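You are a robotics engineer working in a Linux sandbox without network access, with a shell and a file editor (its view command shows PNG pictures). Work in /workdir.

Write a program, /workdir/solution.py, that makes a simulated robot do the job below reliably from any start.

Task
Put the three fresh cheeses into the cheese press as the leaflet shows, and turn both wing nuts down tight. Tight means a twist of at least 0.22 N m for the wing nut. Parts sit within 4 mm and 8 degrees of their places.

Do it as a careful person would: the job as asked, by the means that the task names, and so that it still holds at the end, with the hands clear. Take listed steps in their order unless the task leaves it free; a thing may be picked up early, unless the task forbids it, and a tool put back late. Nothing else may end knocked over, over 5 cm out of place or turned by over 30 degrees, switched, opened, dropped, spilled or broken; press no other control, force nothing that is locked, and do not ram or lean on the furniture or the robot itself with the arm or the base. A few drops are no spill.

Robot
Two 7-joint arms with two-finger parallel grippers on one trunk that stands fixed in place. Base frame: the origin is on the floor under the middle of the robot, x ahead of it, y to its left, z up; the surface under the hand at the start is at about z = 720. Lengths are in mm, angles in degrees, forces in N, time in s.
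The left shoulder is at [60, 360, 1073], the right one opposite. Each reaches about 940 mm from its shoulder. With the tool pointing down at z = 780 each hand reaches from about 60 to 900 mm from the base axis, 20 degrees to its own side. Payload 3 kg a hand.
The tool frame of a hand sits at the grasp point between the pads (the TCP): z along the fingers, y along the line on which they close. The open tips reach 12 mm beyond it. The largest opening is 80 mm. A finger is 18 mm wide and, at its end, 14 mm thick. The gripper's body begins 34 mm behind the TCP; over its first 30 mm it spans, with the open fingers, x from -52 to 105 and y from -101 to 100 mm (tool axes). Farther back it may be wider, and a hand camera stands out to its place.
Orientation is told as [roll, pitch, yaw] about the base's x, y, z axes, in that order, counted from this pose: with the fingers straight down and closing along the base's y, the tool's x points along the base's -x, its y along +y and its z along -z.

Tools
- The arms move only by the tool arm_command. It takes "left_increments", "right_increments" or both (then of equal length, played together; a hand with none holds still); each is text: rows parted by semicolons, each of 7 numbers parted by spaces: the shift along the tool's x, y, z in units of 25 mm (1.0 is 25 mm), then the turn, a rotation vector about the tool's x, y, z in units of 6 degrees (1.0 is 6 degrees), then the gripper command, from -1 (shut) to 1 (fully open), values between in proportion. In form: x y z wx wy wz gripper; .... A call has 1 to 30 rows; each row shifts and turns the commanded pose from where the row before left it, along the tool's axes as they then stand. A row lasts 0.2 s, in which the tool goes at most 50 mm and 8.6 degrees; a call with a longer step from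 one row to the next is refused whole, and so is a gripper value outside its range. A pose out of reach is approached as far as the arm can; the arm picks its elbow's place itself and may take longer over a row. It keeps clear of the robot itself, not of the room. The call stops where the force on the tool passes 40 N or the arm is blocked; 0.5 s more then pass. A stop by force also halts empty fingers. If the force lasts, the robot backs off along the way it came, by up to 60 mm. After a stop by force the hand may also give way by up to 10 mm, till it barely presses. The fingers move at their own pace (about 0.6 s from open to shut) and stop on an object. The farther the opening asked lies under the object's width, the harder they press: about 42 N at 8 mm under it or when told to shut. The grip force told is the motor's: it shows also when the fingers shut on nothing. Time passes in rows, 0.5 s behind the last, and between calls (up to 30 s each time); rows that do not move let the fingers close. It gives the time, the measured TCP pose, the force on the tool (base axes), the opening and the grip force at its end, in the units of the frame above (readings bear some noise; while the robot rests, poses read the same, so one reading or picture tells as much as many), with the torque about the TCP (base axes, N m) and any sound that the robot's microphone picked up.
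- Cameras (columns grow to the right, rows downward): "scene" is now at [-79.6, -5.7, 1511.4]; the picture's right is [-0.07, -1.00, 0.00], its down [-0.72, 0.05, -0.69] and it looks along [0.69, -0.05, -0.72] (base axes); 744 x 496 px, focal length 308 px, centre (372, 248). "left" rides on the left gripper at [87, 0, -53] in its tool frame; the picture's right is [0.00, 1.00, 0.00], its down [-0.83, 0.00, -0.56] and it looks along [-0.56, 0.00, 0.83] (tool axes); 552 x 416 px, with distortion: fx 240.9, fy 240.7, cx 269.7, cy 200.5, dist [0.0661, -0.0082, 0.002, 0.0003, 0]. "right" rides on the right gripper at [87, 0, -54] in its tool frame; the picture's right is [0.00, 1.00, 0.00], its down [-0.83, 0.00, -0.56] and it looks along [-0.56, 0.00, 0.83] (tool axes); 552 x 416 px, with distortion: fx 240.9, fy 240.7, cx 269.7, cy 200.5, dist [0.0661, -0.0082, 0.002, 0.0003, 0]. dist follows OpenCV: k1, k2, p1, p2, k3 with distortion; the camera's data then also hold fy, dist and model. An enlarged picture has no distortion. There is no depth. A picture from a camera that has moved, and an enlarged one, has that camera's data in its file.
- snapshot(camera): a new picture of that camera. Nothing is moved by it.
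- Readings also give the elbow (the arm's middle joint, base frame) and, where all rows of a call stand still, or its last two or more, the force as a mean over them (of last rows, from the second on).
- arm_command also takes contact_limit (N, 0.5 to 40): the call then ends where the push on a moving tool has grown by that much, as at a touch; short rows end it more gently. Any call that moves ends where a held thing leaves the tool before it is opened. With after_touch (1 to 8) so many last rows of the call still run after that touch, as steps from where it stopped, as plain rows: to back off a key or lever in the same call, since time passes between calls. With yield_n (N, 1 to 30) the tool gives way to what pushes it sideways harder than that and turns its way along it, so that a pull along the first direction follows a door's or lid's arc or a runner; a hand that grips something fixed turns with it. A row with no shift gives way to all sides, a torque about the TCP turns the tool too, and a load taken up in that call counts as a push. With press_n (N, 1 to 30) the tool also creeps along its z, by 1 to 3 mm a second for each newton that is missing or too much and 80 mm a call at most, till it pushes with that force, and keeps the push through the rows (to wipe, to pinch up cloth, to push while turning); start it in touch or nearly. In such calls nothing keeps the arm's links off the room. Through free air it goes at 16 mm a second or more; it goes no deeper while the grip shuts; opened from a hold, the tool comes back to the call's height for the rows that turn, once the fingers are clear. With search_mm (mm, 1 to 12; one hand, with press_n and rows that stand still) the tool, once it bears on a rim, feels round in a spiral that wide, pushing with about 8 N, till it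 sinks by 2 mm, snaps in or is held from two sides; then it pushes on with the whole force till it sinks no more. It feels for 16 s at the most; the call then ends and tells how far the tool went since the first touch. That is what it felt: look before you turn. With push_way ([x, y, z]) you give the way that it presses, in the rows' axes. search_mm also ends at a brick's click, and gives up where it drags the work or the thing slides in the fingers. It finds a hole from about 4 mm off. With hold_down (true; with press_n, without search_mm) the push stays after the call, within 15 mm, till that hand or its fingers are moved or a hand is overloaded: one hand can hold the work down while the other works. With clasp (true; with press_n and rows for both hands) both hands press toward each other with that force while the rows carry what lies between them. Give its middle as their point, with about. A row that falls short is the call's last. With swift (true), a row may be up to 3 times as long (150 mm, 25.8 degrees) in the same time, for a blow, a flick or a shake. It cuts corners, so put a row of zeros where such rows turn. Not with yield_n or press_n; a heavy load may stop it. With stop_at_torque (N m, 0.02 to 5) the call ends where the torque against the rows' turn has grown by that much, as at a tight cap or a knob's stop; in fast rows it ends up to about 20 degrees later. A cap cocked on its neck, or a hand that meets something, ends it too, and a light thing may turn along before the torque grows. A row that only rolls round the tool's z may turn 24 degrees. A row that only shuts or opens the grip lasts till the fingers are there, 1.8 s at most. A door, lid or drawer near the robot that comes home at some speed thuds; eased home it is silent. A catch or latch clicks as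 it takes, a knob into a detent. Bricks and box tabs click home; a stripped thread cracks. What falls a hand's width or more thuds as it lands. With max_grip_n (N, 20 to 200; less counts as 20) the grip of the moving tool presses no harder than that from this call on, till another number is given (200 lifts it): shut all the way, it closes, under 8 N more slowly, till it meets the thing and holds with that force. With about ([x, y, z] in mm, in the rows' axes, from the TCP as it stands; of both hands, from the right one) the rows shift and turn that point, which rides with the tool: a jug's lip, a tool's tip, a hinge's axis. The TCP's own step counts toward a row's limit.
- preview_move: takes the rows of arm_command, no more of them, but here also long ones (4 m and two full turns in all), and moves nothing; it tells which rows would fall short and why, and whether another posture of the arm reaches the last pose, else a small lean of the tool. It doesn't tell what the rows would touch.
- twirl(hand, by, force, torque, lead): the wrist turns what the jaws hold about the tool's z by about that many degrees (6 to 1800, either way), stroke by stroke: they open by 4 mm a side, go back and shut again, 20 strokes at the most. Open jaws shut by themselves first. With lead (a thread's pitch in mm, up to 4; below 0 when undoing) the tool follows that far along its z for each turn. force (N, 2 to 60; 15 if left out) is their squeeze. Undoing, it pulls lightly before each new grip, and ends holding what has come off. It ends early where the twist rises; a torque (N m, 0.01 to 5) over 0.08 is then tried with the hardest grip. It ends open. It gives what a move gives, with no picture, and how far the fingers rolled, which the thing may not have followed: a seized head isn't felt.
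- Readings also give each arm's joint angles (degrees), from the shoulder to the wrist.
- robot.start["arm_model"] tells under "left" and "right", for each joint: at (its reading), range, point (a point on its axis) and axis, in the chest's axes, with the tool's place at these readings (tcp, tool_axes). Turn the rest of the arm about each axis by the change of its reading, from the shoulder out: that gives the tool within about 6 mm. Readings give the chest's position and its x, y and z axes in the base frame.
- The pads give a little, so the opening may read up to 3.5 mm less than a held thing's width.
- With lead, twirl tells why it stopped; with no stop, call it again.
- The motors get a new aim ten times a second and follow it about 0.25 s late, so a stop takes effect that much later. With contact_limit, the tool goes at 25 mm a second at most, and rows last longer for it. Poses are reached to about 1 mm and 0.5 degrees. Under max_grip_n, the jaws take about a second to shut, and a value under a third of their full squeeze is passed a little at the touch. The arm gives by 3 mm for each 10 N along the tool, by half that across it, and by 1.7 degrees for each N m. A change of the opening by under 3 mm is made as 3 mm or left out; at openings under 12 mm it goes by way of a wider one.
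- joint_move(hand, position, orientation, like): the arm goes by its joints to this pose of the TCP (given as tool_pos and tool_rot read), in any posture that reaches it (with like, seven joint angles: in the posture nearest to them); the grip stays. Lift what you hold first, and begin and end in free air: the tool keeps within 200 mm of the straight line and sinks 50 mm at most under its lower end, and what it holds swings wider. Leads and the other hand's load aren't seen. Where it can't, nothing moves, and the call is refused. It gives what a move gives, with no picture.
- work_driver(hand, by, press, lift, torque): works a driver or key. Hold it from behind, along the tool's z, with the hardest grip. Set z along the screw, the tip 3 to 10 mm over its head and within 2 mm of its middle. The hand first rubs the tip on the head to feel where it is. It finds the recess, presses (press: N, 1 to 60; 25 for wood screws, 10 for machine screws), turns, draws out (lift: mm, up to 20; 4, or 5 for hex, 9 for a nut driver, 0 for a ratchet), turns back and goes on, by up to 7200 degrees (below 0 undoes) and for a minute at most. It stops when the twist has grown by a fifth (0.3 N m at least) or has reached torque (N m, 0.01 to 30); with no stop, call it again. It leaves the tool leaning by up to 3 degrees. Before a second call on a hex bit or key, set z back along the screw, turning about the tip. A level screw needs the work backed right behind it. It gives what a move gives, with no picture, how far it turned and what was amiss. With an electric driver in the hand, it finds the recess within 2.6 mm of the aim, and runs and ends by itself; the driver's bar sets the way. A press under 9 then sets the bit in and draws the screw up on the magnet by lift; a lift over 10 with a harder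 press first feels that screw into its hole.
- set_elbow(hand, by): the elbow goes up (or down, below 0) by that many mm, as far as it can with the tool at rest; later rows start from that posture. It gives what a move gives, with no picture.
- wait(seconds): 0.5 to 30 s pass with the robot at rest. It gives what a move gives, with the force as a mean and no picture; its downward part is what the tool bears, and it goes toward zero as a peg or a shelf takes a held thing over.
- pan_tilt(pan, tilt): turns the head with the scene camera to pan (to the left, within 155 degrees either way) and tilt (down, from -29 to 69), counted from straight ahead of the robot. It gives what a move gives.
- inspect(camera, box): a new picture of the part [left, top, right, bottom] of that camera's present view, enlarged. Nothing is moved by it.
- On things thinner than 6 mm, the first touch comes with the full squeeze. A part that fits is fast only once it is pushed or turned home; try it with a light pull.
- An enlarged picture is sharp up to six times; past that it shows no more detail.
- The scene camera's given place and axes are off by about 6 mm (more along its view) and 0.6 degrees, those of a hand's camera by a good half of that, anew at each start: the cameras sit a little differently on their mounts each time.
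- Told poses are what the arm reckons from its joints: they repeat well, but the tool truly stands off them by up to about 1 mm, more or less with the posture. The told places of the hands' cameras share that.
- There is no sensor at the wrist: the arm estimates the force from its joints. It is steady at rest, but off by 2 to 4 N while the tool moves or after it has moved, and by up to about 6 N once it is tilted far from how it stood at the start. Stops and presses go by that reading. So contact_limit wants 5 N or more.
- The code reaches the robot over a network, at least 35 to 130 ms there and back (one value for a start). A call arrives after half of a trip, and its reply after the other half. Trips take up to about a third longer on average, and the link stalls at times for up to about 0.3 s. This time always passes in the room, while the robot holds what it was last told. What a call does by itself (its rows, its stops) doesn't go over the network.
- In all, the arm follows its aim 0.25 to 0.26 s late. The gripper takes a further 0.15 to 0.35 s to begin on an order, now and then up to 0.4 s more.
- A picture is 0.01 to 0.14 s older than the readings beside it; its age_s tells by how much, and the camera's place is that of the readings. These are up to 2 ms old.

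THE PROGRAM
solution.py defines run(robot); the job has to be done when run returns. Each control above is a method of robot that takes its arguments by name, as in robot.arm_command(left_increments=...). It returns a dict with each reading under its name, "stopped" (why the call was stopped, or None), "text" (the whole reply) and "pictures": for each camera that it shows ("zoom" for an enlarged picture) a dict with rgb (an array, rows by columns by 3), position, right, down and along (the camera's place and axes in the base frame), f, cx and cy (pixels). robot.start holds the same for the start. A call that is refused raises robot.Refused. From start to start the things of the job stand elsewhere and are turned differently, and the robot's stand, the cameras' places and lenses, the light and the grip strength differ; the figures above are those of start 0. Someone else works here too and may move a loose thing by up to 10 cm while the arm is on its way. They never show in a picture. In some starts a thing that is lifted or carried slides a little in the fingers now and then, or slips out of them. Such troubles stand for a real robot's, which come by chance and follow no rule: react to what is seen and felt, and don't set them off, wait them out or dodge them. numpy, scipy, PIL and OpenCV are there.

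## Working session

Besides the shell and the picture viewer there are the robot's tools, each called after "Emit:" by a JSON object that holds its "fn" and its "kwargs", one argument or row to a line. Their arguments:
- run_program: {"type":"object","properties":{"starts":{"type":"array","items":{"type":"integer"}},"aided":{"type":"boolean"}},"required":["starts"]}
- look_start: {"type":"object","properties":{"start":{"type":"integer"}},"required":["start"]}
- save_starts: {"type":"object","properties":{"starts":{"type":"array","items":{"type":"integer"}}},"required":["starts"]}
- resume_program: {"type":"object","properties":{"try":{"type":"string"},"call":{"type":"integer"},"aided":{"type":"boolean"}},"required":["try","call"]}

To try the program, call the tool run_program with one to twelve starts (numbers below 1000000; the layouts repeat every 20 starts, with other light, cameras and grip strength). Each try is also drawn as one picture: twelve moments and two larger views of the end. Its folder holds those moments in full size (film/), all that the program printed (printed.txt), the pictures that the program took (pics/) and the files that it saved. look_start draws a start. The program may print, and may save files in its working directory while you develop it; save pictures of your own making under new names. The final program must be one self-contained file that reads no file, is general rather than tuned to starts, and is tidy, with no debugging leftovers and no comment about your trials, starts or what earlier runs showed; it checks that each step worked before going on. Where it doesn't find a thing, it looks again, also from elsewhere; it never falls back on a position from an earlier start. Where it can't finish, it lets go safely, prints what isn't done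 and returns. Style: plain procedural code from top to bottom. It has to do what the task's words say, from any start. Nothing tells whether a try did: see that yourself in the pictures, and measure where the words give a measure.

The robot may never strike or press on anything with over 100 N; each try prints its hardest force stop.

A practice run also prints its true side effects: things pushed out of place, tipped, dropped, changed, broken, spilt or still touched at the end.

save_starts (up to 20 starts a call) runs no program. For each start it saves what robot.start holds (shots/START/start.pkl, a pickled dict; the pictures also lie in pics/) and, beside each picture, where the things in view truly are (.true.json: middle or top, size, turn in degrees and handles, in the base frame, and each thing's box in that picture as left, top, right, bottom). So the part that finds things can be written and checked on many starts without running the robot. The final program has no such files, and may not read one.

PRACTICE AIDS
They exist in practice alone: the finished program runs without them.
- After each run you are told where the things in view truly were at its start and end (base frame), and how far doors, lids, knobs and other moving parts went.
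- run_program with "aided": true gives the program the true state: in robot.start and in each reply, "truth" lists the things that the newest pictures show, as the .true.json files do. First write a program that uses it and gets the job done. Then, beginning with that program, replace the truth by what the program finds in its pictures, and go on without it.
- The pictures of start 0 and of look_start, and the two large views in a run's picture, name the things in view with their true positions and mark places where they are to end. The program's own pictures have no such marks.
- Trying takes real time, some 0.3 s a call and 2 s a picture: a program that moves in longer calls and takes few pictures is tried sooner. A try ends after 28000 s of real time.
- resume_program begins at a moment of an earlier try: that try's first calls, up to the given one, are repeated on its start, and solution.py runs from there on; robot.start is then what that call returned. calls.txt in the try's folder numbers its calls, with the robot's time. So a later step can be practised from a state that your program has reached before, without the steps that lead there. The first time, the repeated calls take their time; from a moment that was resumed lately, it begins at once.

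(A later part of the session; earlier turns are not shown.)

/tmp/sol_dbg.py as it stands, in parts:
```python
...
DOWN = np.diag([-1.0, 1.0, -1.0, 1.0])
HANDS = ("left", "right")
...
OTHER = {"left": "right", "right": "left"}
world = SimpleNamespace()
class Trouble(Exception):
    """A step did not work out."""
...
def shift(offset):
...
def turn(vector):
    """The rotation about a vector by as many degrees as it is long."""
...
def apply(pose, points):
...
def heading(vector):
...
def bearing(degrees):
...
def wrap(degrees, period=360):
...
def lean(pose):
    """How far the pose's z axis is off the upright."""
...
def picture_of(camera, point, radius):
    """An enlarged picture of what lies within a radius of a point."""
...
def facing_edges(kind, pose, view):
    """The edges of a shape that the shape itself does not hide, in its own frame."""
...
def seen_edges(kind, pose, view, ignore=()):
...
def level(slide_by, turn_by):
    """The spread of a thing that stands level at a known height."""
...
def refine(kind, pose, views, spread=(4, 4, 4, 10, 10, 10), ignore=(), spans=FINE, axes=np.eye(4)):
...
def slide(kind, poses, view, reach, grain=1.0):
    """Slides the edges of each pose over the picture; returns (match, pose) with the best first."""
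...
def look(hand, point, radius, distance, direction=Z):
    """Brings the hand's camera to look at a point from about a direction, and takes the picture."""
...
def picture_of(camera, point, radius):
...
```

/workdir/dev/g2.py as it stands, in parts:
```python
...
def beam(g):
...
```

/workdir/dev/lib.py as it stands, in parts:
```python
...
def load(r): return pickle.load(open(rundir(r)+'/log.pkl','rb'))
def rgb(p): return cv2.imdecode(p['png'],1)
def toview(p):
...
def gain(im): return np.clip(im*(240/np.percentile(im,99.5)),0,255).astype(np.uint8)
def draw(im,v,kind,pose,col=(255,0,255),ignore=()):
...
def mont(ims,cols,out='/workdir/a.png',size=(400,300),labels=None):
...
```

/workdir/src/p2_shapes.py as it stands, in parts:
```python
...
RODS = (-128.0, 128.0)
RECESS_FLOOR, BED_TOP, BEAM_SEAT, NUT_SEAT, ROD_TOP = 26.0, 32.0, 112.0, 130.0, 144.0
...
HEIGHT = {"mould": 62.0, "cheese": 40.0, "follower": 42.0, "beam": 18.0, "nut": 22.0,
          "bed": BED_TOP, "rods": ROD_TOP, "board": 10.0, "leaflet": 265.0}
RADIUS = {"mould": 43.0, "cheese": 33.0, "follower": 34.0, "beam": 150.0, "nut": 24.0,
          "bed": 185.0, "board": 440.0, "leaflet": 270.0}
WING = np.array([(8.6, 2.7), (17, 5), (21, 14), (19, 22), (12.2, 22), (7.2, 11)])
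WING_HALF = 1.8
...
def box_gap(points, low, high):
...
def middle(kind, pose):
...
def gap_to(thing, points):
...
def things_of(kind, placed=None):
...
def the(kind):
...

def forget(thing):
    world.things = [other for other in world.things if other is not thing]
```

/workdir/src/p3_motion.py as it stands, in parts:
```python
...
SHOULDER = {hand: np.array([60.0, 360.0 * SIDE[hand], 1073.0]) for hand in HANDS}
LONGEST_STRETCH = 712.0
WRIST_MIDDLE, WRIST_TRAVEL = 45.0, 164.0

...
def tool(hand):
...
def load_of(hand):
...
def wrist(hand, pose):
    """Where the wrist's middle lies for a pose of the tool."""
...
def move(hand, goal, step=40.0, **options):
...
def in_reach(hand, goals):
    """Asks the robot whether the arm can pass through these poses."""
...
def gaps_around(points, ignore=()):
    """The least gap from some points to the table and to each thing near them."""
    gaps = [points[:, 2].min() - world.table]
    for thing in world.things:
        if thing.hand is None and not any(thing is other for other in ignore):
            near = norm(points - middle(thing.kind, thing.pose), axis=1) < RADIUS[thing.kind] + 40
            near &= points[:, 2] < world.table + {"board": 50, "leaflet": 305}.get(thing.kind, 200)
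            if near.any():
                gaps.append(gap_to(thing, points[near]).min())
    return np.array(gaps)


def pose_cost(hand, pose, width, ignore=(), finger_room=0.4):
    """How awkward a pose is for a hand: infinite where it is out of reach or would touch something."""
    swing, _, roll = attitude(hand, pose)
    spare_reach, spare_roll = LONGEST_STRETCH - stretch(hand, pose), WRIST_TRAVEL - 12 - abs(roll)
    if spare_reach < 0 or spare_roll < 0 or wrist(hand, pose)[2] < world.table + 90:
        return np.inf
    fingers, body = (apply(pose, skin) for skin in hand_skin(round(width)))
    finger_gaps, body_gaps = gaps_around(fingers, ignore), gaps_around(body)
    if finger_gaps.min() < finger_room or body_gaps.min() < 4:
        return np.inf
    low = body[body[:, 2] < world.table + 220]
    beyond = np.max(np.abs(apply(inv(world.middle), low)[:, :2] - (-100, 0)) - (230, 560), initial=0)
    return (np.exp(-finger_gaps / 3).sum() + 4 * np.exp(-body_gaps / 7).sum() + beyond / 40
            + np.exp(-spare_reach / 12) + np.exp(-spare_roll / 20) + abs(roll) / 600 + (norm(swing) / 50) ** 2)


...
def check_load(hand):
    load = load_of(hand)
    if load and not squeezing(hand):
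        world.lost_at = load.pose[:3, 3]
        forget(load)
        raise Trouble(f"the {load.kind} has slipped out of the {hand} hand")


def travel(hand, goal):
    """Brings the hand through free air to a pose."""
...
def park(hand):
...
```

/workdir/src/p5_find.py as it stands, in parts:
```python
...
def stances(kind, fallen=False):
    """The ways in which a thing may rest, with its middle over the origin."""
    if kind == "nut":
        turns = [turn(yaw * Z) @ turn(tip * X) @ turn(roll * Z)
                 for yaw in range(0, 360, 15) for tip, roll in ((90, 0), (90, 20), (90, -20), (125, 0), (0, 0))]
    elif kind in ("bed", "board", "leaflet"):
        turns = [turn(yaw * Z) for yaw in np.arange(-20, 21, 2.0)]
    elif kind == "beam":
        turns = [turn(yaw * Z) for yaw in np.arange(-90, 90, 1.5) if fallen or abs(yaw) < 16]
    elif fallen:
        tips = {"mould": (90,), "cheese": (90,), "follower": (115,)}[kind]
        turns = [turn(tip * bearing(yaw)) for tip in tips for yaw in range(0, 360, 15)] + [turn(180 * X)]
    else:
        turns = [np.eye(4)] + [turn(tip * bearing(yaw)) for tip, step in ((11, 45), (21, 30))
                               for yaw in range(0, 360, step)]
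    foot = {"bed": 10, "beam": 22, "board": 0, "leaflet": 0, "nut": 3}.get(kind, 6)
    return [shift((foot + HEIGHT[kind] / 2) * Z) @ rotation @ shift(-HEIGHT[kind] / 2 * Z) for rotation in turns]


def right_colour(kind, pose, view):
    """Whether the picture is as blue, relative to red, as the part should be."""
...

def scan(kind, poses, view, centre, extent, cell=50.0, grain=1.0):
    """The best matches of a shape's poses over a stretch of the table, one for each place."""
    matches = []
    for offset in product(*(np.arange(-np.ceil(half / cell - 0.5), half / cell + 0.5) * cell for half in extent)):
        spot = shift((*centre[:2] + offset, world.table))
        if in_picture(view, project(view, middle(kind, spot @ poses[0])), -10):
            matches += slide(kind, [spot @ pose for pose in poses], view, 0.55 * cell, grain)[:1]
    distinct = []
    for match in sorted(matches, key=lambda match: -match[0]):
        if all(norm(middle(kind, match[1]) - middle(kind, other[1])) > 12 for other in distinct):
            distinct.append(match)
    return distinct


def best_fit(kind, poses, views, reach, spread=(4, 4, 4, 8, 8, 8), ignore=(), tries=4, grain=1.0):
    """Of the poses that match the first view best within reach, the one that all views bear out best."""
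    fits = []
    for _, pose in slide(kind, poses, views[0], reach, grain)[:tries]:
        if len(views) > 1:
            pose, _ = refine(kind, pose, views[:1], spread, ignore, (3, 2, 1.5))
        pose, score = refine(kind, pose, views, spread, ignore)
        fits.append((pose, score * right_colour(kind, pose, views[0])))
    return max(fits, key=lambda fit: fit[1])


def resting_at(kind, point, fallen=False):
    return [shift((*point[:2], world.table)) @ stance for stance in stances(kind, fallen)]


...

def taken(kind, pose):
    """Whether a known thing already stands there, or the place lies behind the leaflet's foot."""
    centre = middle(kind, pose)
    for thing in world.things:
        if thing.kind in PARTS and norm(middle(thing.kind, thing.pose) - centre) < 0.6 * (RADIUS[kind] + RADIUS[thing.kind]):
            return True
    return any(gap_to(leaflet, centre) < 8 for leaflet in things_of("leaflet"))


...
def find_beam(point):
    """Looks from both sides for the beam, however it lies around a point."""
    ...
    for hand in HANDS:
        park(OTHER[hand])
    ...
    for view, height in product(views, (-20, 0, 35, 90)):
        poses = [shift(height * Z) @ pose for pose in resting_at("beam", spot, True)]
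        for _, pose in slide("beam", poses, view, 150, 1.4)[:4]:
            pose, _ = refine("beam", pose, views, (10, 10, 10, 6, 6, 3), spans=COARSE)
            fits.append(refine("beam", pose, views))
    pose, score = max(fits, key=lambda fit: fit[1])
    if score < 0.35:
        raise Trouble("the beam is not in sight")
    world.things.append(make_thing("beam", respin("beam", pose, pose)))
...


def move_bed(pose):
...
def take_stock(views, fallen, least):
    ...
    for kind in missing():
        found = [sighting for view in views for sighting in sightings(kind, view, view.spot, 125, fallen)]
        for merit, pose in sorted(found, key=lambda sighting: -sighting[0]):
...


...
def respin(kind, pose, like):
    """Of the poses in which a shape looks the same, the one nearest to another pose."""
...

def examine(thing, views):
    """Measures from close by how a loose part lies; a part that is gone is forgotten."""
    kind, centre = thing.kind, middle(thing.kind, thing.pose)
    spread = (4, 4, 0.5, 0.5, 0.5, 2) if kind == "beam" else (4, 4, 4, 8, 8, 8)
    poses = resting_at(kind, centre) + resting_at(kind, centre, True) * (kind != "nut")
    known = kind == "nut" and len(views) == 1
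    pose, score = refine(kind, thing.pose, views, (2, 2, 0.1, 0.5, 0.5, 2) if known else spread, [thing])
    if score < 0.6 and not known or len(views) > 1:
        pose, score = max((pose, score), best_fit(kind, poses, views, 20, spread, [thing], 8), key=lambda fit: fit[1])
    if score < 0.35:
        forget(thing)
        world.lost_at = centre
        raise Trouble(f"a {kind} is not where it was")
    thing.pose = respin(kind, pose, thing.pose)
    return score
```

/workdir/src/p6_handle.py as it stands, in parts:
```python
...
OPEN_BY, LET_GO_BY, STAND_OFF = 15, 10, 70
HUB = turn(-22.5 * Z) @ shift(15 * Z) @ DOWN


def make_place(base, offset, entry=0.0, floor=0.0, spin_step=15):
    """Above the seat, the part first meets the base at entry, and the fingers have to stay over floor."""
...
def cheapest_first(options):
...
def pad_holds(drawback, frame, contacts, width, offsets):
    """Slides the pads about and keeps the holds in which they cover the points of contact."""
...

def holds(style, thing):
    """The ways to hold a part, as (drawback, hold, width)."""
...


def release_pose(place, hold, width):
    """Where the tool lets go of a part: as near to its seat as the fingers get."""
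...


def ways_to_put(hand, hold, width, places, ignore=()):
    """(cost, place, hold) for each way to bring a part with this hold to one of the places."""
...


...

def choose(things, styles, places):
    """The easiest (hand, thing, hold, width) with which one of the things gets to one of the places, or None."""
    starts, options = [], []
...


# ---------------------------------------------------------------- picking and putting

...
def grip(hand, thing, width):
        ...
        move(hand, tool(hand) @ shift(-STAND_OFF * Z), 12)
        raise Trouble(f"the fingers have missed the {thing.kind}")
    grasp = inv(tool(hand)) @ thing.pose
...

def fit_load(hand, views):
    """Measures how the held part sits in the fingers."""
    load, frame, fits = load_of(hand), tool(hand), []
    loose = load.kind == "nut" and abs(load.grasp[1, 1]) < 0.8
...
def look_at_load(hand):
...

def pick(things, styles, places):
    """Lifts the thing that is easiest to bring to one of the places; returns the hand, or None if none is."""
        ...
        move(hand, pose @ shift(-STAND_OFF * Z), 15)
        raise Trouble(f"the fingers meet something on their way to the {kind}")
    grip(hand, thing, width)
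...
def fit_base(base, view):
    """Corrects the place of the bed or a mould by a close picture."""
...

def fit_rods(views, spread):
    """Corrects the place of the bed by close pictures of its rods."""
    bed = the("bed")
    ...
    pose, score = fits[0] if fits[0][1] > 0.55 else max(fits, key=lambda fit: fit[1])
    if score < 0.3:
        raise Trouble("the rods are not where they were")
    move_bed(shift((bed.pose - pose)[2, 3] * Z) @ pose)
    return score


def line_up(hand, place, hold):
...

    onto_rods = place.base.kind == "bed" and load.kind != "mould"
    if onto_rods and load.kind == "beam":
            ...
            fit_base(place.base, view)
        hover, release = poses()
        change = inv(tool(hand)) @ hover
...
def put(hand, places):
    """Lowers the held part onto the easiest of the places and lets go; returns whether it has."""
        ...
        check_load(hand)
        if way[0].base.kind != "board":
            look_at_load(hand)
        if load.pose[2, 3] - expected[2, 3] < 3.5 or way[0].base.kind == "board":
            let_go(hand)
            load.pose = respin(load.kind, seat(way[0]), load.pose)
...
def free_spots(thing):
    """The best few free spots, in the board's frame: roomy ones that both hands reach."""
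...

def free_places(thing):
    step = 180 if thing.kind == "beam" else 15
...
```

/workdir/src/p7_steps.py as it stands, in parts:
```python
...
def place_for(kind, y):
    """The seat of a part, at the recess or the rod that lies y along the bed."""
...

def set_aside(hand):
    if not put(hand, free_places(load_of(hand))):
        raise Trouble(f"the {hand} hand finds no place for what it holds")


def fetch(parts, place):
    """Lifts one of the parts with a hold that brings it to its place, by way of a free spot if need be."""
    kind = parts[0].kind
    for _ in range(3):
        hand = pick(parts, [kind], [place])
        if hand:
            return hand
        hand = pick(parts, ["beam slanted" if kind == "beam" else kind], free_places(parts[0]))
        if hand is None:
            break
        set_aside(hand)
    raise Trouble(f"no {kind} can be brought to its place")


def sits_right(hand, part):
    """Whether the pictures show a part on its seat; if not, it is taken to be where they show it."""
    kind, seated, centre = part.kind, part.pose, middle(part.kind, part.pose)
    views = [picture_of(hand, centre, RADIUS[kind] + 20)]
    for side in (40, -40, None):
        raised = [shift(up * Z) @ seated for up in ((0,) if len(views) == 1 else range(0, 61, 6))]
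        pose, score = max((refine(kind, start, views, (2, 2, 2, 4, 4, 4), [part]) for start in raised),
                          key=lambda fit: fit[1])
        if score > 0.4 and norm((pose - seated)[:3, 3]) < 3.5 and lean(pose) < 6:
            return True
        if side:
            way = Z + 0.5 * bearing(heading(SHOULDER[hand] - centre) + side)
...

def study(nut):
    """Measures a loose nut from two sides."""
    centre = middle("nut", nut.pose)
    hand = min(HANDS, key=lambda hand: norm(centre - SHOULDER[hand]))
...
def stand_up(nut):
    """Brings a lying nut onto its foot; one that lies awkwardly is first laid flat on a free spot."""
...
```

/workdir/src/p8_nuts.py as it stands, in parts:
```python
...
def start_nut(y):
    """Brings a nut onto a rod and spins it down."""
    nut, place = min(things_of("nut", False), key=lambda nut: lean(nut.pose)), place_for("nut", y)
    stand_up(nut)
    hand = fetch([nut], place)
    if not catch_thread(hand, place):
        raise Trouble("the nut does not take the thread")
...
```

```bash
cd /workdir/dev; python3 - <<'E'
exec(open('/workdir/dev/lib.py').read())
ims=[];lab=[]
for r,i in (('032_start46',64),('032_start46',105),('032_start46',135),('032_start44',99),('032_start43',0),('032_start55',24)):
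    L=load(r)
    if i==0: i=[k for k,p in enumerate(L) if abs(p['t']-561)<.2][0]
    im=gain(rgb(L[i])); v=toview(L[i])
    for k,pose,pl,h in L[i]['things']:
        if h or k in('bed',) : draw(im,v,k,pose)
    ims.append(im); lab.append('%s %d'%(r,i))
mont(ims,3,size=(552,416),labels=lab)
E
cd ..; for r in 44 43; do grep -A4 "find_again" runs/032_start$r/notes.txt | grep "choose\|examine" | cut -c1-150; done; awk '$1>545 && $1<582' runs/032_start43/notes.txt | cut -c1-150
```

```text
 195.2 choose ['mould'] right mould at [702. 201. 731.] hold [ 0.  0. 52.] 25 w 60 sw 15,-20 roll -49 cpu 43
 202.7 examine mould #34 0.89 d [-0.9 -2.3 -1.2] [-0.3  0.1 -0. ] ERR [ 0.5 -1.  -0. ] tilt 0.0/0
 336.1 choose ['mould'] left mould at [790. 152. 730.] hold [ 0.  0. 52.] 25 w 60 sw -20,-15 roll 6 cpu 48
 344.4 examine mould #53 0.90 d [-2.5  0.1 -0.4] [-0.1  0.3  0. ] ERR [-0.5  1.6  0. ] tilt 0.2/0
 471.6 choose ['cheese'] right cheese at [ 725. -264.  734.] hold [ 0.  0. 37.] 12 w 51 sw 12,1 roll 40 cpu 56
 478.5 examine cheese #72 0.77 d [ 0.3  0.2 -1.6] [ 0.2 -0.1  0. ] ERR [ 0.4 -0.   0.2] tilt 0.2/0
 608.8 choose ['follower'] right follower at [640.  26. 726.] hold [ 0.  0. 35.] 12 w 24 sw -6,-3 roll -50 cpu 62
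 615.6 examine follower #89 0.79 d [-0.9 -3.1 -0.1] [ 0.1 -0.   0. ] ERR [ 0.4 -0.6  0.3] tilt 13.3/13
 310.1 choose ['cheese'] left cheese at [549. -96. 721.] hold [ 0.  0. 37.] 180 w 51 sw 0,-0 roll -5 cpu 50
 316.7 examine cheese #50 0.73 d [-1.3  1.1 -0.4] [0.1 0.2 0. ] ERR [-1.7  0.2  0.3] tilt 0.2/0
 694.5 examine nut #112 0.75 d [-0.6 -0.8 -1.8] [-6.7  3.7  1. ] ERR [0.1 1.  0.2] tilt 0.2/0
 694.5 choose ['nut'] none
 553.2 grip 31.9 22.2
 555.0 fit_load #85 0.83 d [-0.9  0.1 -2.5] [ 2.  -0.1  0.2] ERR [-0.6 -0.1  0.9] tilt 2.3/3
 558.1 fit_rods 0.85 d [ 0.7  0.1 -0. ] [0.  0.  0.2]
 561.0 fit_load #89 0.78 d [ 0.2  0.1 -0.1] [ 0.1  0.2 -0.1] ERR [-0.8 -0.4 -0.1] tilt 0.4/0
 561.0 fit_rods 0.46 d [ 0.4 -4.1 -0. ] [ 0. -0.  0.]
 564.5 fit_load #91 0.80 d [-0.3  0.3 -0.4] [0.1 0.  0. ] ERR [-1.2 -0.2  0.1] tilt 0.2/0
 564.5 fit_rods 0.40 d [-0.5  4.1 -0. ] [-0.  0. -0.]
 568.3 fit_load #93 0.78 d [ 0.1 -0.2 -0.2] [-0.   0.1 -0.1] ERR [-1.  -0.1  0. ] tilt 0.1/0
 568.3 fit_rods 0.46 d [0.7 0.8 0. ] [ 0. -0.  0.]
 571.8 line_up sw -2,-0 roll -24
 576.0 fit_load #95 0.70 d [-0.2  0.4  0.5] [ 0.2 -0.2  0.2] ERR [-0.5  0.   0.5] tilt 0.1/0
 580.4 sits_right True ERR [-1.5 -0.5 -0. ] tilt 0.0/0
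 580.4 SAVE start_nut_-128.0_441 call 441
 580.4 real 789
```

View /workdir/a.png

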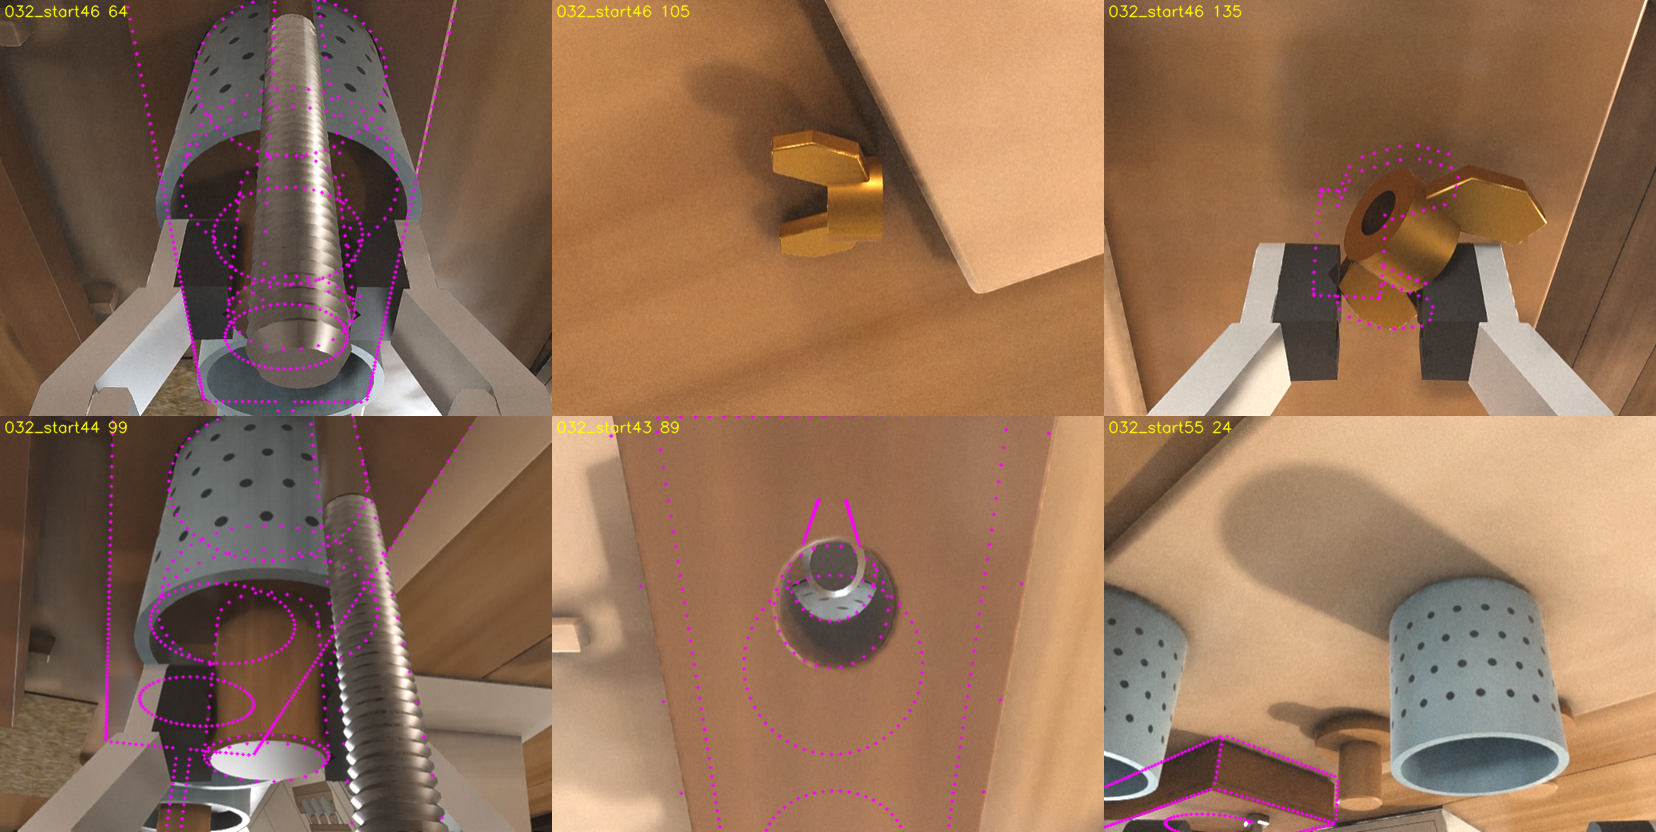

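```bash
cd /workdir; git init -q 2>/dev/null; git add src dev/*.py mk.sh 2>/dev/null; git commit -qm "first full flow" 2>/dev/null; cat > dev/ed.py <<'E'
def sub(f,a,b):
    s=open('/workdir/src/'+f).read(); assert s.count(a)==1,(f,a,s.count(a)); open('/workdir/src/'+f,'w').write(s.replace(a,b))
def cut(f,a,z,b):
    "replace from a up to (not including) z"
    s=open('/workdir/src/'+f).read(); assert s.count(a)==1,(f,a,s.count(a)); i=s.index(a); j=s.index(z,i+len(a)) if z else len(s); open('/workdir/src/'+f,'w').write(s[:i]+b+s[j:])
E
python3 - <<'E'
exec(open('/workdir/dev/ed.py').read())
# ---- shapes
sub('p2_shapes.py','''WING = np.array''','''GIRTH = {"mould": 30.0, "cheese": 25.5, "follower": 26.0, "nut": 9.5}
WING = np.array''')
sub('p2_shapes.py','''def forget(thing):
    world.things = [other for other in world.things if other is not thing]
''','''def lose(thing, why):
    """Forgets where a thing is, so that it is looked for anew."""
    world.things = [other for other in world.things if other is not thing]
    world.lost_at = middle(thing.kind, thing.pose)
    raise Trouble(why)
''')
# ---- motion
sub('p3_motion.py','''            if near.any():
                gaps.append(gap_to(thing, points[near]).min())
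''','''            if thing.kind == "beam" and thing.placed:
                gaps.append(box_gap(apply(inv(thing.pose), points), (-16, -148, -BEAM_SEAT), (16, 148, 18)).min())
            elif near.any():
                gaps.append(gap_to(thing, points[near]).min())
''')
sub('p3_motion.py','''    """The least gap from some points to the table and to each thing near them."""''','''    """The least gap from some points to the table and to each thing near them; there is no room under the beam."""''')
sub('p3_motion.py','''    if spare_reach < 0 or spare_roll < 0 or wrist(hand, pose)[2] < world.table + 90:''','''    if spare_reach < 0 or spare_roll < 0 or norm(swing) > STEEPEST:''')
sub('p3_motion.py','''LONGEST_STRETCH = 712.0
''','''LONGEST_STRETCH, STEEPEST = 712.0, 62.0
''')
sub('p3_motion.py','''        world.lost_at = load.pose[:3, 3]
        forget(load)
        raise Trouble(f"the {load.kind} has slipped out of the {hand} hand")''','''        lose(load, f"the {load.kind} has slipped out of the {hand} hand")''')
# ---- find
cut('p5_find.py','''    if kind == "nut":
        turns =''','''    elif kind in ("bed"''','''    if kind == "nut":
        rests = ((180, 0), (65, 0), (90, 45), (90, -45)) if fallen else ((90, 0), (90, 20), (90, -20), (125, 0), (0, 0))
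        turns = [turn(yaw * Z) @ turn(tip * X) @ turn(roll * Z) for yaw in range(0, 360, 15) for tip, roll in rests]
''')
sub('p5_find.py','''        spot = shift((*centre[:2] + offset, world.table))''','''        spot = shift((*centre[:2] + offset, world.table + floor))''')
sub('p5_find.py','''cell=50.0, grain=1.0):''','''cell=50.0, grain=1.0, floor=0.0):''')
sub('p5_find.py','''        fits.append((pose, score * right_colour(kind, pose, views[0])))
''','''        upturned = kind in ("mould", "follower") and lean(pose) > 135
        fits.append((pose, score * right_colour(kind, pose, views[0]) * (1 - 0.25 * upturned)))
''')
cut('p5_find.py','def resting_at(','def taken(','''def resting_at(kind, point, fallen=False, floor=0.0):
    turns = stances(kind) + stances(kind, True) * fallen
    return [shift((*point[:2], world.table + floor)) @ stance for stance in turns]


def sightings(kind, views, half, fallen, floor=0.0):
    """Places around the first view's spot where a part of this kind may lie, as (merit, pose)."""
    view, found = views[0], []
    rough = stances(kind)[::5 if kind == "nut" else 1] + stances(kind, True)[::4 if kind == "nut" else 2] * fallen
    for match, pose in scan(kind, rough, view, view.spot, (half, half), floor=floor)[:10]:
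        if match > 0.2 and right_colour(kind, pose, view) and not taken(kind, pose):
            pose, score = best_fit(kind, resting_at(kind, middle(kind, pose), fallen, floor), views, 14, tries=3)
            whole = len(seen_edges(kind, pose, view)) / len(facing_edges(kind, pose, view))
            found.append((match + score * np.sqrt(whole), pose))
    return found


''')
sub('p5_find.py','''sightings(kind, view, view.spot, 125, fallen)''','''sightings(kind, [view], 125, fallen)''')
sub('p5_find.py','''        poses = [shift(height * Z) @ pose for pose in resting_at("beam", spot, True)]
        for _, pose in slide("beam", poses, view, 150, 1.4)[:4]:''','''        for _, pose in slide("beam", resting_at("beam", spot, True, height), view, 150, 1.4)[:4]:''')
sub('p5_find.py','''for yaw in np.arange(-90, 90, 1.5) if fallen or abs(yaw) < 16]''','''for yaw in np.arange(-90, 90, 1.5) if fallen == (abs(yaw) > 16)]''')
cut('p5_find.py','def examine(',None,'''def examine(thing, views):
    """Measures from close by how a loose part lies."""
    kind, centre = thing.kind, middle(thing.kind, thing.pose)
    known = kind == "beam" or kind == "nut" and len(views) == 1
    spread = (2, 2, 0.1, 0.5, 0.5, 2) if known else (4, 4, 4, 8, 8, 8)
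    pose, score = refine(kind, thing.pose, views, spread, [thing])
    if not known and (score < 0.6 or len(views) > 1):
        floor = centre[2] - middle(kind, stances(kind)[0])[2] - world.table
        poses = resting_at(kind, centre, True, floor * (floor > 20))
        pose, score = max((pose, score), best_fit(kind, poses, views, 20, spread, [thing], 8), key=lambda fit: fit[1])
    if score < 0.45:
        lose(thing, f"a {kind} is not where it was")
    thing.pose = respin(kind, pose, thing.pose)
    return score


def look_twice(point, radius, distance):
    """Two pictures of a point from either side, by the nearer hand."""
    hand = min(HANDS, key=lambda hand: norm(point - SHOULDER[hand]))
    park(OTHER[hand])
    inward = heading(SHOULDER[hand] - point)
    return [look(hand, point, radius, distance, Z + 0.65 * bearing(inward + side)) for side in (50, -50)]


def study(thing):
    radius = RADIUS[thing.kind]
    examine(thing, look_twice(middle(thing.kind, thing.pose), radius + 14, radius + 136))
''')
# ---- handle
cut('p6_handle.py','def holds(','def release_pose(','''def both_ways(*angles):
    return sorted({side * angle for angle in angles for side in (1, -1)})


def nut_holds(nut):
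    """Holds across the wings' tips, across the hub's faces, and on the faces of one wing."""
    found, up = [], nut.pose[2, :3]
    roll = np.clip(wrap(heading(up) - 90, 180), -24, 24) * (40 < lean(nut.pose) < 140)
    for skew, tilt in product({round(roll), round(roll / 2)}, both_ways(0, 20, 35, 45, 55, 67, 90, 115, 135, 160, 180)):
        corner = np.array([21, np.clip(skew / 4, -WING_HALF, WING_HALF), 0])
        frame = shift(14 * Z) @ turn(skew * Z) @ turn(tilt * X) @ ACROSS
        found += pad_holds(abs(skew) / 40, frame, [14 * Z + corner, 14 * Z - corner], 40,
                           product((0, 2.5, -2.5, 5, -5), np.arange(1, 11, 1.25)))
    for face, roll, skew in product((90, -90), both_ways(0, 15, 30), both_ways(0, 8, 16)):
        frame = shift(5.5 * Z) @ turn(roll * Z) @ turn((face + skew) * X) @ DOWN
        found += [(0.7 + abs(roll) / 25 + abs(skew) / 12, frame @ shift(-(13.5 + abs(roll) / 9) * Z), 11)]
    for end, tilt in product((1, -1), (-20, 0, 20, 40, 60, 90, 120, 150)):
        frame = shift((16 * end, 0, 16 - max(tilt, 0) / 25)) @ turn(end * tilt * Y) @ DOWN
        found += [(1.0, frame @ shift((-3 * end * (tilt > 100), 0, -8)), 2 * WING_HALF)]
    return [option for option in found if up @ option[1][:3, 2] < -0.45]


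def holds(thing, final):
    """The ways to hold a part, as (drawback, hold, width): those that bring it to its seat, or all."""
    if thing.kind == "nut":
        return [(0, HUB, 17)] if final else nut_holds(thing)
    if thing.kind == "beam":
        ways = [(47, 0)] if final else product(both_ways(0, 47, 100, 120, 135), both_ways(0, 6, 12, 18))
        return [(abs(slant) / 10 + abs(y) / 120, shift((0, y, 9)) @ turn(slant * Y) @ shift(5.5 * Z) @ ACROSS,
                 32 + abs(slant) // 6) for y, slant in ways]
    width, heights = {"mould": (60, (52, 40)), "cheese": (51, (37, 27)), "follower": (24, (35, 28))}[thing.kind]
    ways = [(height, tilt, width) for height in heights for tilt in (0, 12, 25, 40, 55)]
    if not final:
        ways += [(heights[1], tilt, width) for tilt in (70, 90)]
        ways += [(15 if thing.kind == "mould" else 5, tilt, 2 * GIRTH[thing.kind]) for tilt in (115, 135, 160)]
    return [(tilt / 80 + 0.8 * (height < heights[0]), shift(height * Z) @ turn(tip * Y) @ DOWN, width)
            for height, tilt, width in ways for tip in both_ways(tilt)]


''')
sub('p6_handle.py','''HUB = turn(-22.5 * Z) @ shift(15 * Z) @ DOWN
''','''ACROSS = turn(-90 * Z) @ DOWN
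HUB = turn(-22.5 * Z) @ shift(15 * Z) @ DOWN
''')
cut('p6_handle.py','def ways_to_put(','# ---------------------------------------------------------------- picking','''def put_cost(hand, place, hold, width, ignore):
    """The cost of the pose in which a part is let go; it is higher where something blocks the camera's sight."""
    pose = release_pose(place, hold, width)
    cost = pose_cost(hand, pose, width + LET_GO_BY, ignore) + lean(place.offset) / 25 * (lean(place.offset) < 45)
    if np.isfinite(cost) and place.base.kind != "board":
        sight = apply(pose, np.linspace(0.4, 0.9, 9)[:, None] * world.mount[hand][:3, 3])
        cost += 1.5 * np.exp(-max(0, gaps_around(sight, ignore).min()) / 8)
    return cost


def ways_to_put(hand, hold, width, places, ignore=()):
    """(cost, place, hold) for each way to bring a part with this hold to one of the places."""
    spun = [(place, turn(spin * Z) @ hold) for place in places for spin in range(0, 360, place.spin_step)]
    return cheapest_first((put_cost(hand, place, hold, width, ignore), place, hold) for place, hold in spun)


def ways_to_pick(hand, thing, hold, width):
    if thing.kind == "nut":
        spun = [hold, hold @ turn(180 * Z)]
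    else:
        spun = [turn(spin * Z) @ hold for spin in range(0, 360, 180 if thing.kind == "beam" else 15)]
    return cheapest_first((pose_cost(hand, thing.pose @ hold, width + OPEN_BY, [thing]), hold) for hold in spun)


def clear_approach(hand, thing, hold, width):
    return all(np.isfinite(pose_cost(hand, thing.pose @ hold @ shift(-back * Z), width + OPEN_BY, [thing]))
               for back in np.linspace(15, STAND_OFF, 4))


def choose(things, places):
    """The easiest (hand, thing, hold, width) with which one of the things gets to one of the places, or None."""
    starts, options = [], []
    for thing in things:
        for (drawback, hold, width), hand in product(holds(thing, places[0].base.kind != "board"), HANDS):
            starts += [(drawback + cost, hand, thing, spun, width)
                       for cost, spun in ways_to_pick(hand, thing, hold, width)[:3]]
    for cost, hand, thing, hold, width in cheapest_first(starts)[:300]:
        if len(options) > 8 and cost > options[4][0]:
            break
        if clear_approach(hand, thing, hold, width):
            options = cheapest_first(options + [
                (cost + more, release_pose(place, last, width), hand, thing, hold, width)
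                for more, place, last in ways_to_put(hand, hold, width, places, [thing])[:1]])
    for _, release, hand, thing, hold, width in options[:20]:
        pose = thing.pose @ hold
        park(OTHER[hand])
        if in_reach(hand, [shift(120 * Z) @ pose, pose, shift(120 * Z) @ release, release]):
            return hand, thing, hold, width
    return None


''')
sub('p6_handle.py','''        raise Trouble(f"the fingers have missed the {thing.kind}")''','''        lose(thing, f"the fingers have missed the {thing.kind}")''')
sub('p6_handle.py','''        raise Trouble(f"the fingers meet something on their way to the {kind}")''','''        lose(thing, f"the fingers meet something on their way to the {kind}")''')
sub('p6_handle.py','''    pose, score = max(fits, key=lambda fit: fit[1])
    if score > 0.25:
''','''    pose, score = max(fits, key=lambda fit: fit[1] - norm((fit[0] - load.pose)[:3, 3]) / 100)
    if score > 0.45:
''')
sub('p6_handle.py','''    fit_load(hand, views)
    return views[0]
''','''    return views[0], fit_load(hand, views)
''')
sub('p6_handle.py','def pick(things, styles, places):','def pick(things, places):')
sub('p6_handle.py','choose(things, styles, places)\n','choose(things, places)\n')
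sub('p6_handle.py','''def fit_rods(views, spread):
    """Corrects the place of the bed by close pictures of its rods."""''','''def fit_rods(views, spread):
    """Corrects the place of the bed by close pictures of its rods; returns whether they show them well."""''')
sub('p6_handle.py','''    if score < 0.3:
        raise Trouble("the rods are not where they were")
    move_bed(shift((bed.pose - pose)[2, 3] * Z) @ pose)
    return score
''','''    if score > 0.5:
        move_bed(shift((bed.pose - pose)[2, 3] * Z) @ pose)
    return score > 0.5
''')
cut('p6_handle.py','''    onto_rods = place.base''','''        hover, release = poses()''','''    if place.base.kind == "bed" and load.kind == "beam":
        travel(hand, shift(place.base.pose[:3, :3] @ (-40, 0, -26)) @ poses()[0])
        views = [picture_of(hand, apply(place.base.pose, (0, y, ROD_TOP - 8)), 14) for y in RODS]
        if not fit_rods(views, (2, 2, 1, 0.001, 0.001, 0.5)):
            raise Trouble("the rods are not where they were")
        move(hand, shift(28 * Z) @ tool(hand), 10)
    travel(hand, poses()[0])
    for _ in range(3):
        view, score = look_at_load(hand)
        if place.base.kind == "board":
            return poses()[1]
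        if score < 0.35:
            raise Trouble(f"the {load.kind} has shifted in the fingers")
        if load.kind in ("beam", "nut"):
            fit_rods([view], level(1, 0.001))
        else:
            fit_base(place.base, view)
''')
sub('p6_handle.py','''        if way[0].base.kind != "board":
            look_at_load(hand)
        if load.pose[2, 3] - expected[2, 3] < 3.5 or way[0].base.kind == "board":
''','''        if way[0].base.kind != "board":
            look_at_load(hand)
        if way[0].base.kind == "board" or load.pose[2, 3] - expected[2, 3] < 3.5:
''')
cut('p6_handle.py','def free_places(',None,'''def standing_places(thing):
    """Free places for a part to stand; it may be set down a little tipped, and then drops onto its foot."""
    board, spots = the("board"), free_spots(thing)
    if thing.kind == "beam":
        return [make_place(board, spot, floor=2, spin_step=180) for spot in spots]
    return [make_place(board, spot @ shift(GIRTH[thing.kind] * np.sin(np.radians(tip)) * Z) @ turn(tip * Y), floor=2 - tip / 3)
            for spot, tip in product(spots, (0, 12, 24))]


def lying_places(thing):
    """Free places for a part to lie with its top toward the robot."""
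    girth, spin_step = GIRTH.get(thing.kind, 0), 180 if thing.kind == "nut" else 15
    return [make_place(the("board"), spot @ shift(girth * Z) @ turn(yaw * Z) @ turn(90 * X) @ shift(-HEIGHT[thing.kind] / 3 * Z),
                       floor=2 - girth, spin_step=spin_step)
            for spot, yaw in product(free_spots(thing)[:2], (-120, -90, -60)) if girth]
''')
# ---- steps
cut('p7_steps.py','def set_aside(','def sits_right(','''def set_aside(hand):
    load = load_of(hand)
    if not (put(hand, standing_places(load)) or put(hand, lying_places(load))):
        raise Trouble(f"the {hand} hand finds no place for what it holds")


def fetch(parts, place):
    """Lifts one of the parts with a hold that brings it to its place.

    A part that lies awkwardly is first stood on a free spot, or at least laid there, and gripped anew.
    """
    plain = [part for part in parts if part.kind != "nut" and lean(part.pose) < 25]
    hand = pick(plain, [place])
    if hand:
        return hand
    part = min(parts, key=lambda part: lean(part.pose))
    for _ in range(6):
        if part.kind != "beam":
            study(part)
        hand = pick([part], [place])
        if hand:
            return hand
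        hand = pick([part], standing_places(part)) or pick([part], lying_places(part))
        if hand is None:
            break
        set_aside(hand)
    raise Trouble(f"no {part.kind} can be brought to its place")


''')
cut('p7_steps.py','\n\ndef study(',None,'')
sub('p6_handle.py','''    for thing in things:
        for (drawback''','''    for thing in things if places else ():
        for (drawback''')
sub('p8_nuts.py','''    nut, place = min(things_of("nut", False), key=lambda nut: lean(nut.pose)), place_for("nut", y)
    stand_up(nut)
    hand = fetch([nut], place)
''','''    place = place_for("nut", y)
    hand = fetch(things_of("nut", False), place)
    nut = load_of(hand)
''')
E
cat dev/u3.py | head -40
```

```text
from lib import *
from multiprocessing import Pool
import time
F=pickle.load(open('fixed.pkl','rb')); C=pickle.load(open('cands.pkl','rb'))
def flat(p,z): return shift((*p[:2,3],z))@turn(heading(p[:3,0])*Z)
import lib; lib.in_reach=lambda *a: True
lib.park=lambda h: None
def setup(r):
    world.things=[make_thing(k,flat(p,z)) for k,p,z in zip(('bed','beam','board','leaflet'),F[r],(730,742,720,720))]
    world.middle=the('board').pose
    the('beam').pose=the('bed').pose@shift(112*Z)
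    world.things+=[make_thing(c['kind'],c['q']) for c in C if c['r']==r and c['k']<PARTS[c['kind']] and c['kind']=='nut']
def rest(nut):
    pts=fixed_edges('nut')[:,:3]
    for i in range(3): nut.pose=shift(-gaps_around(apply(nut.pose,pts),things_of('nut')).min()*Z)@nut.pose
def job(r):
    setup(r); out=[]
    board=the('board')
    for nut in things_of('nut'):
        rest(nut); t0=time.process_time()
        spot = free_spots(nut)[0]
        standing = [make_place(board, spot @ shift(9 * np.sin(np.radians(tip)) * Z) @ turn(tip * Y), spin_step=15) for tip in (0, 12, 24)]
        lying = [make_place(board, spot @ shift(9.5 * Z) @ turn(yaw * Z) @ turn(90 * X) @ shift(-7 * Z), floor=-8, spin_step=180) for yaw in (-120, -90, -60)]
        up=nut.pose[2,:3]
        o='%s b%s tilt %3.0f roll %3.0f yawz %4.0f'%(r[-3:],apply(inv(board.pose),middle('nut',nut.pose)).round(),lean(nut.pose),wrap(heading(up)-90,180),heading(nut.pose[:3,2]))
        for st,pl in ((['nut tips'],standing),(['nut tips'],lying),(['nut ends'],lying)):
            c=choose([nut],st,pl)
            if c:
                p=nut.pose@c[2]; g=gaps_around(apply(p,hand_skin(c[3]+15)[0]),[nut]).min()
                o+=' | %s sw %2.0f gap %.1f'%(c[0][0],180-lean(p),g)
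            else: o+=' |       -        '
        out.append(o+' %.0fs'%(time.process_time()-t0))
    return '\n'.join(out)
if __name__=='__main__':
    with Pool(2) as p:
        for o in p.imap(job,list(F)): print(o,flush=True)
```

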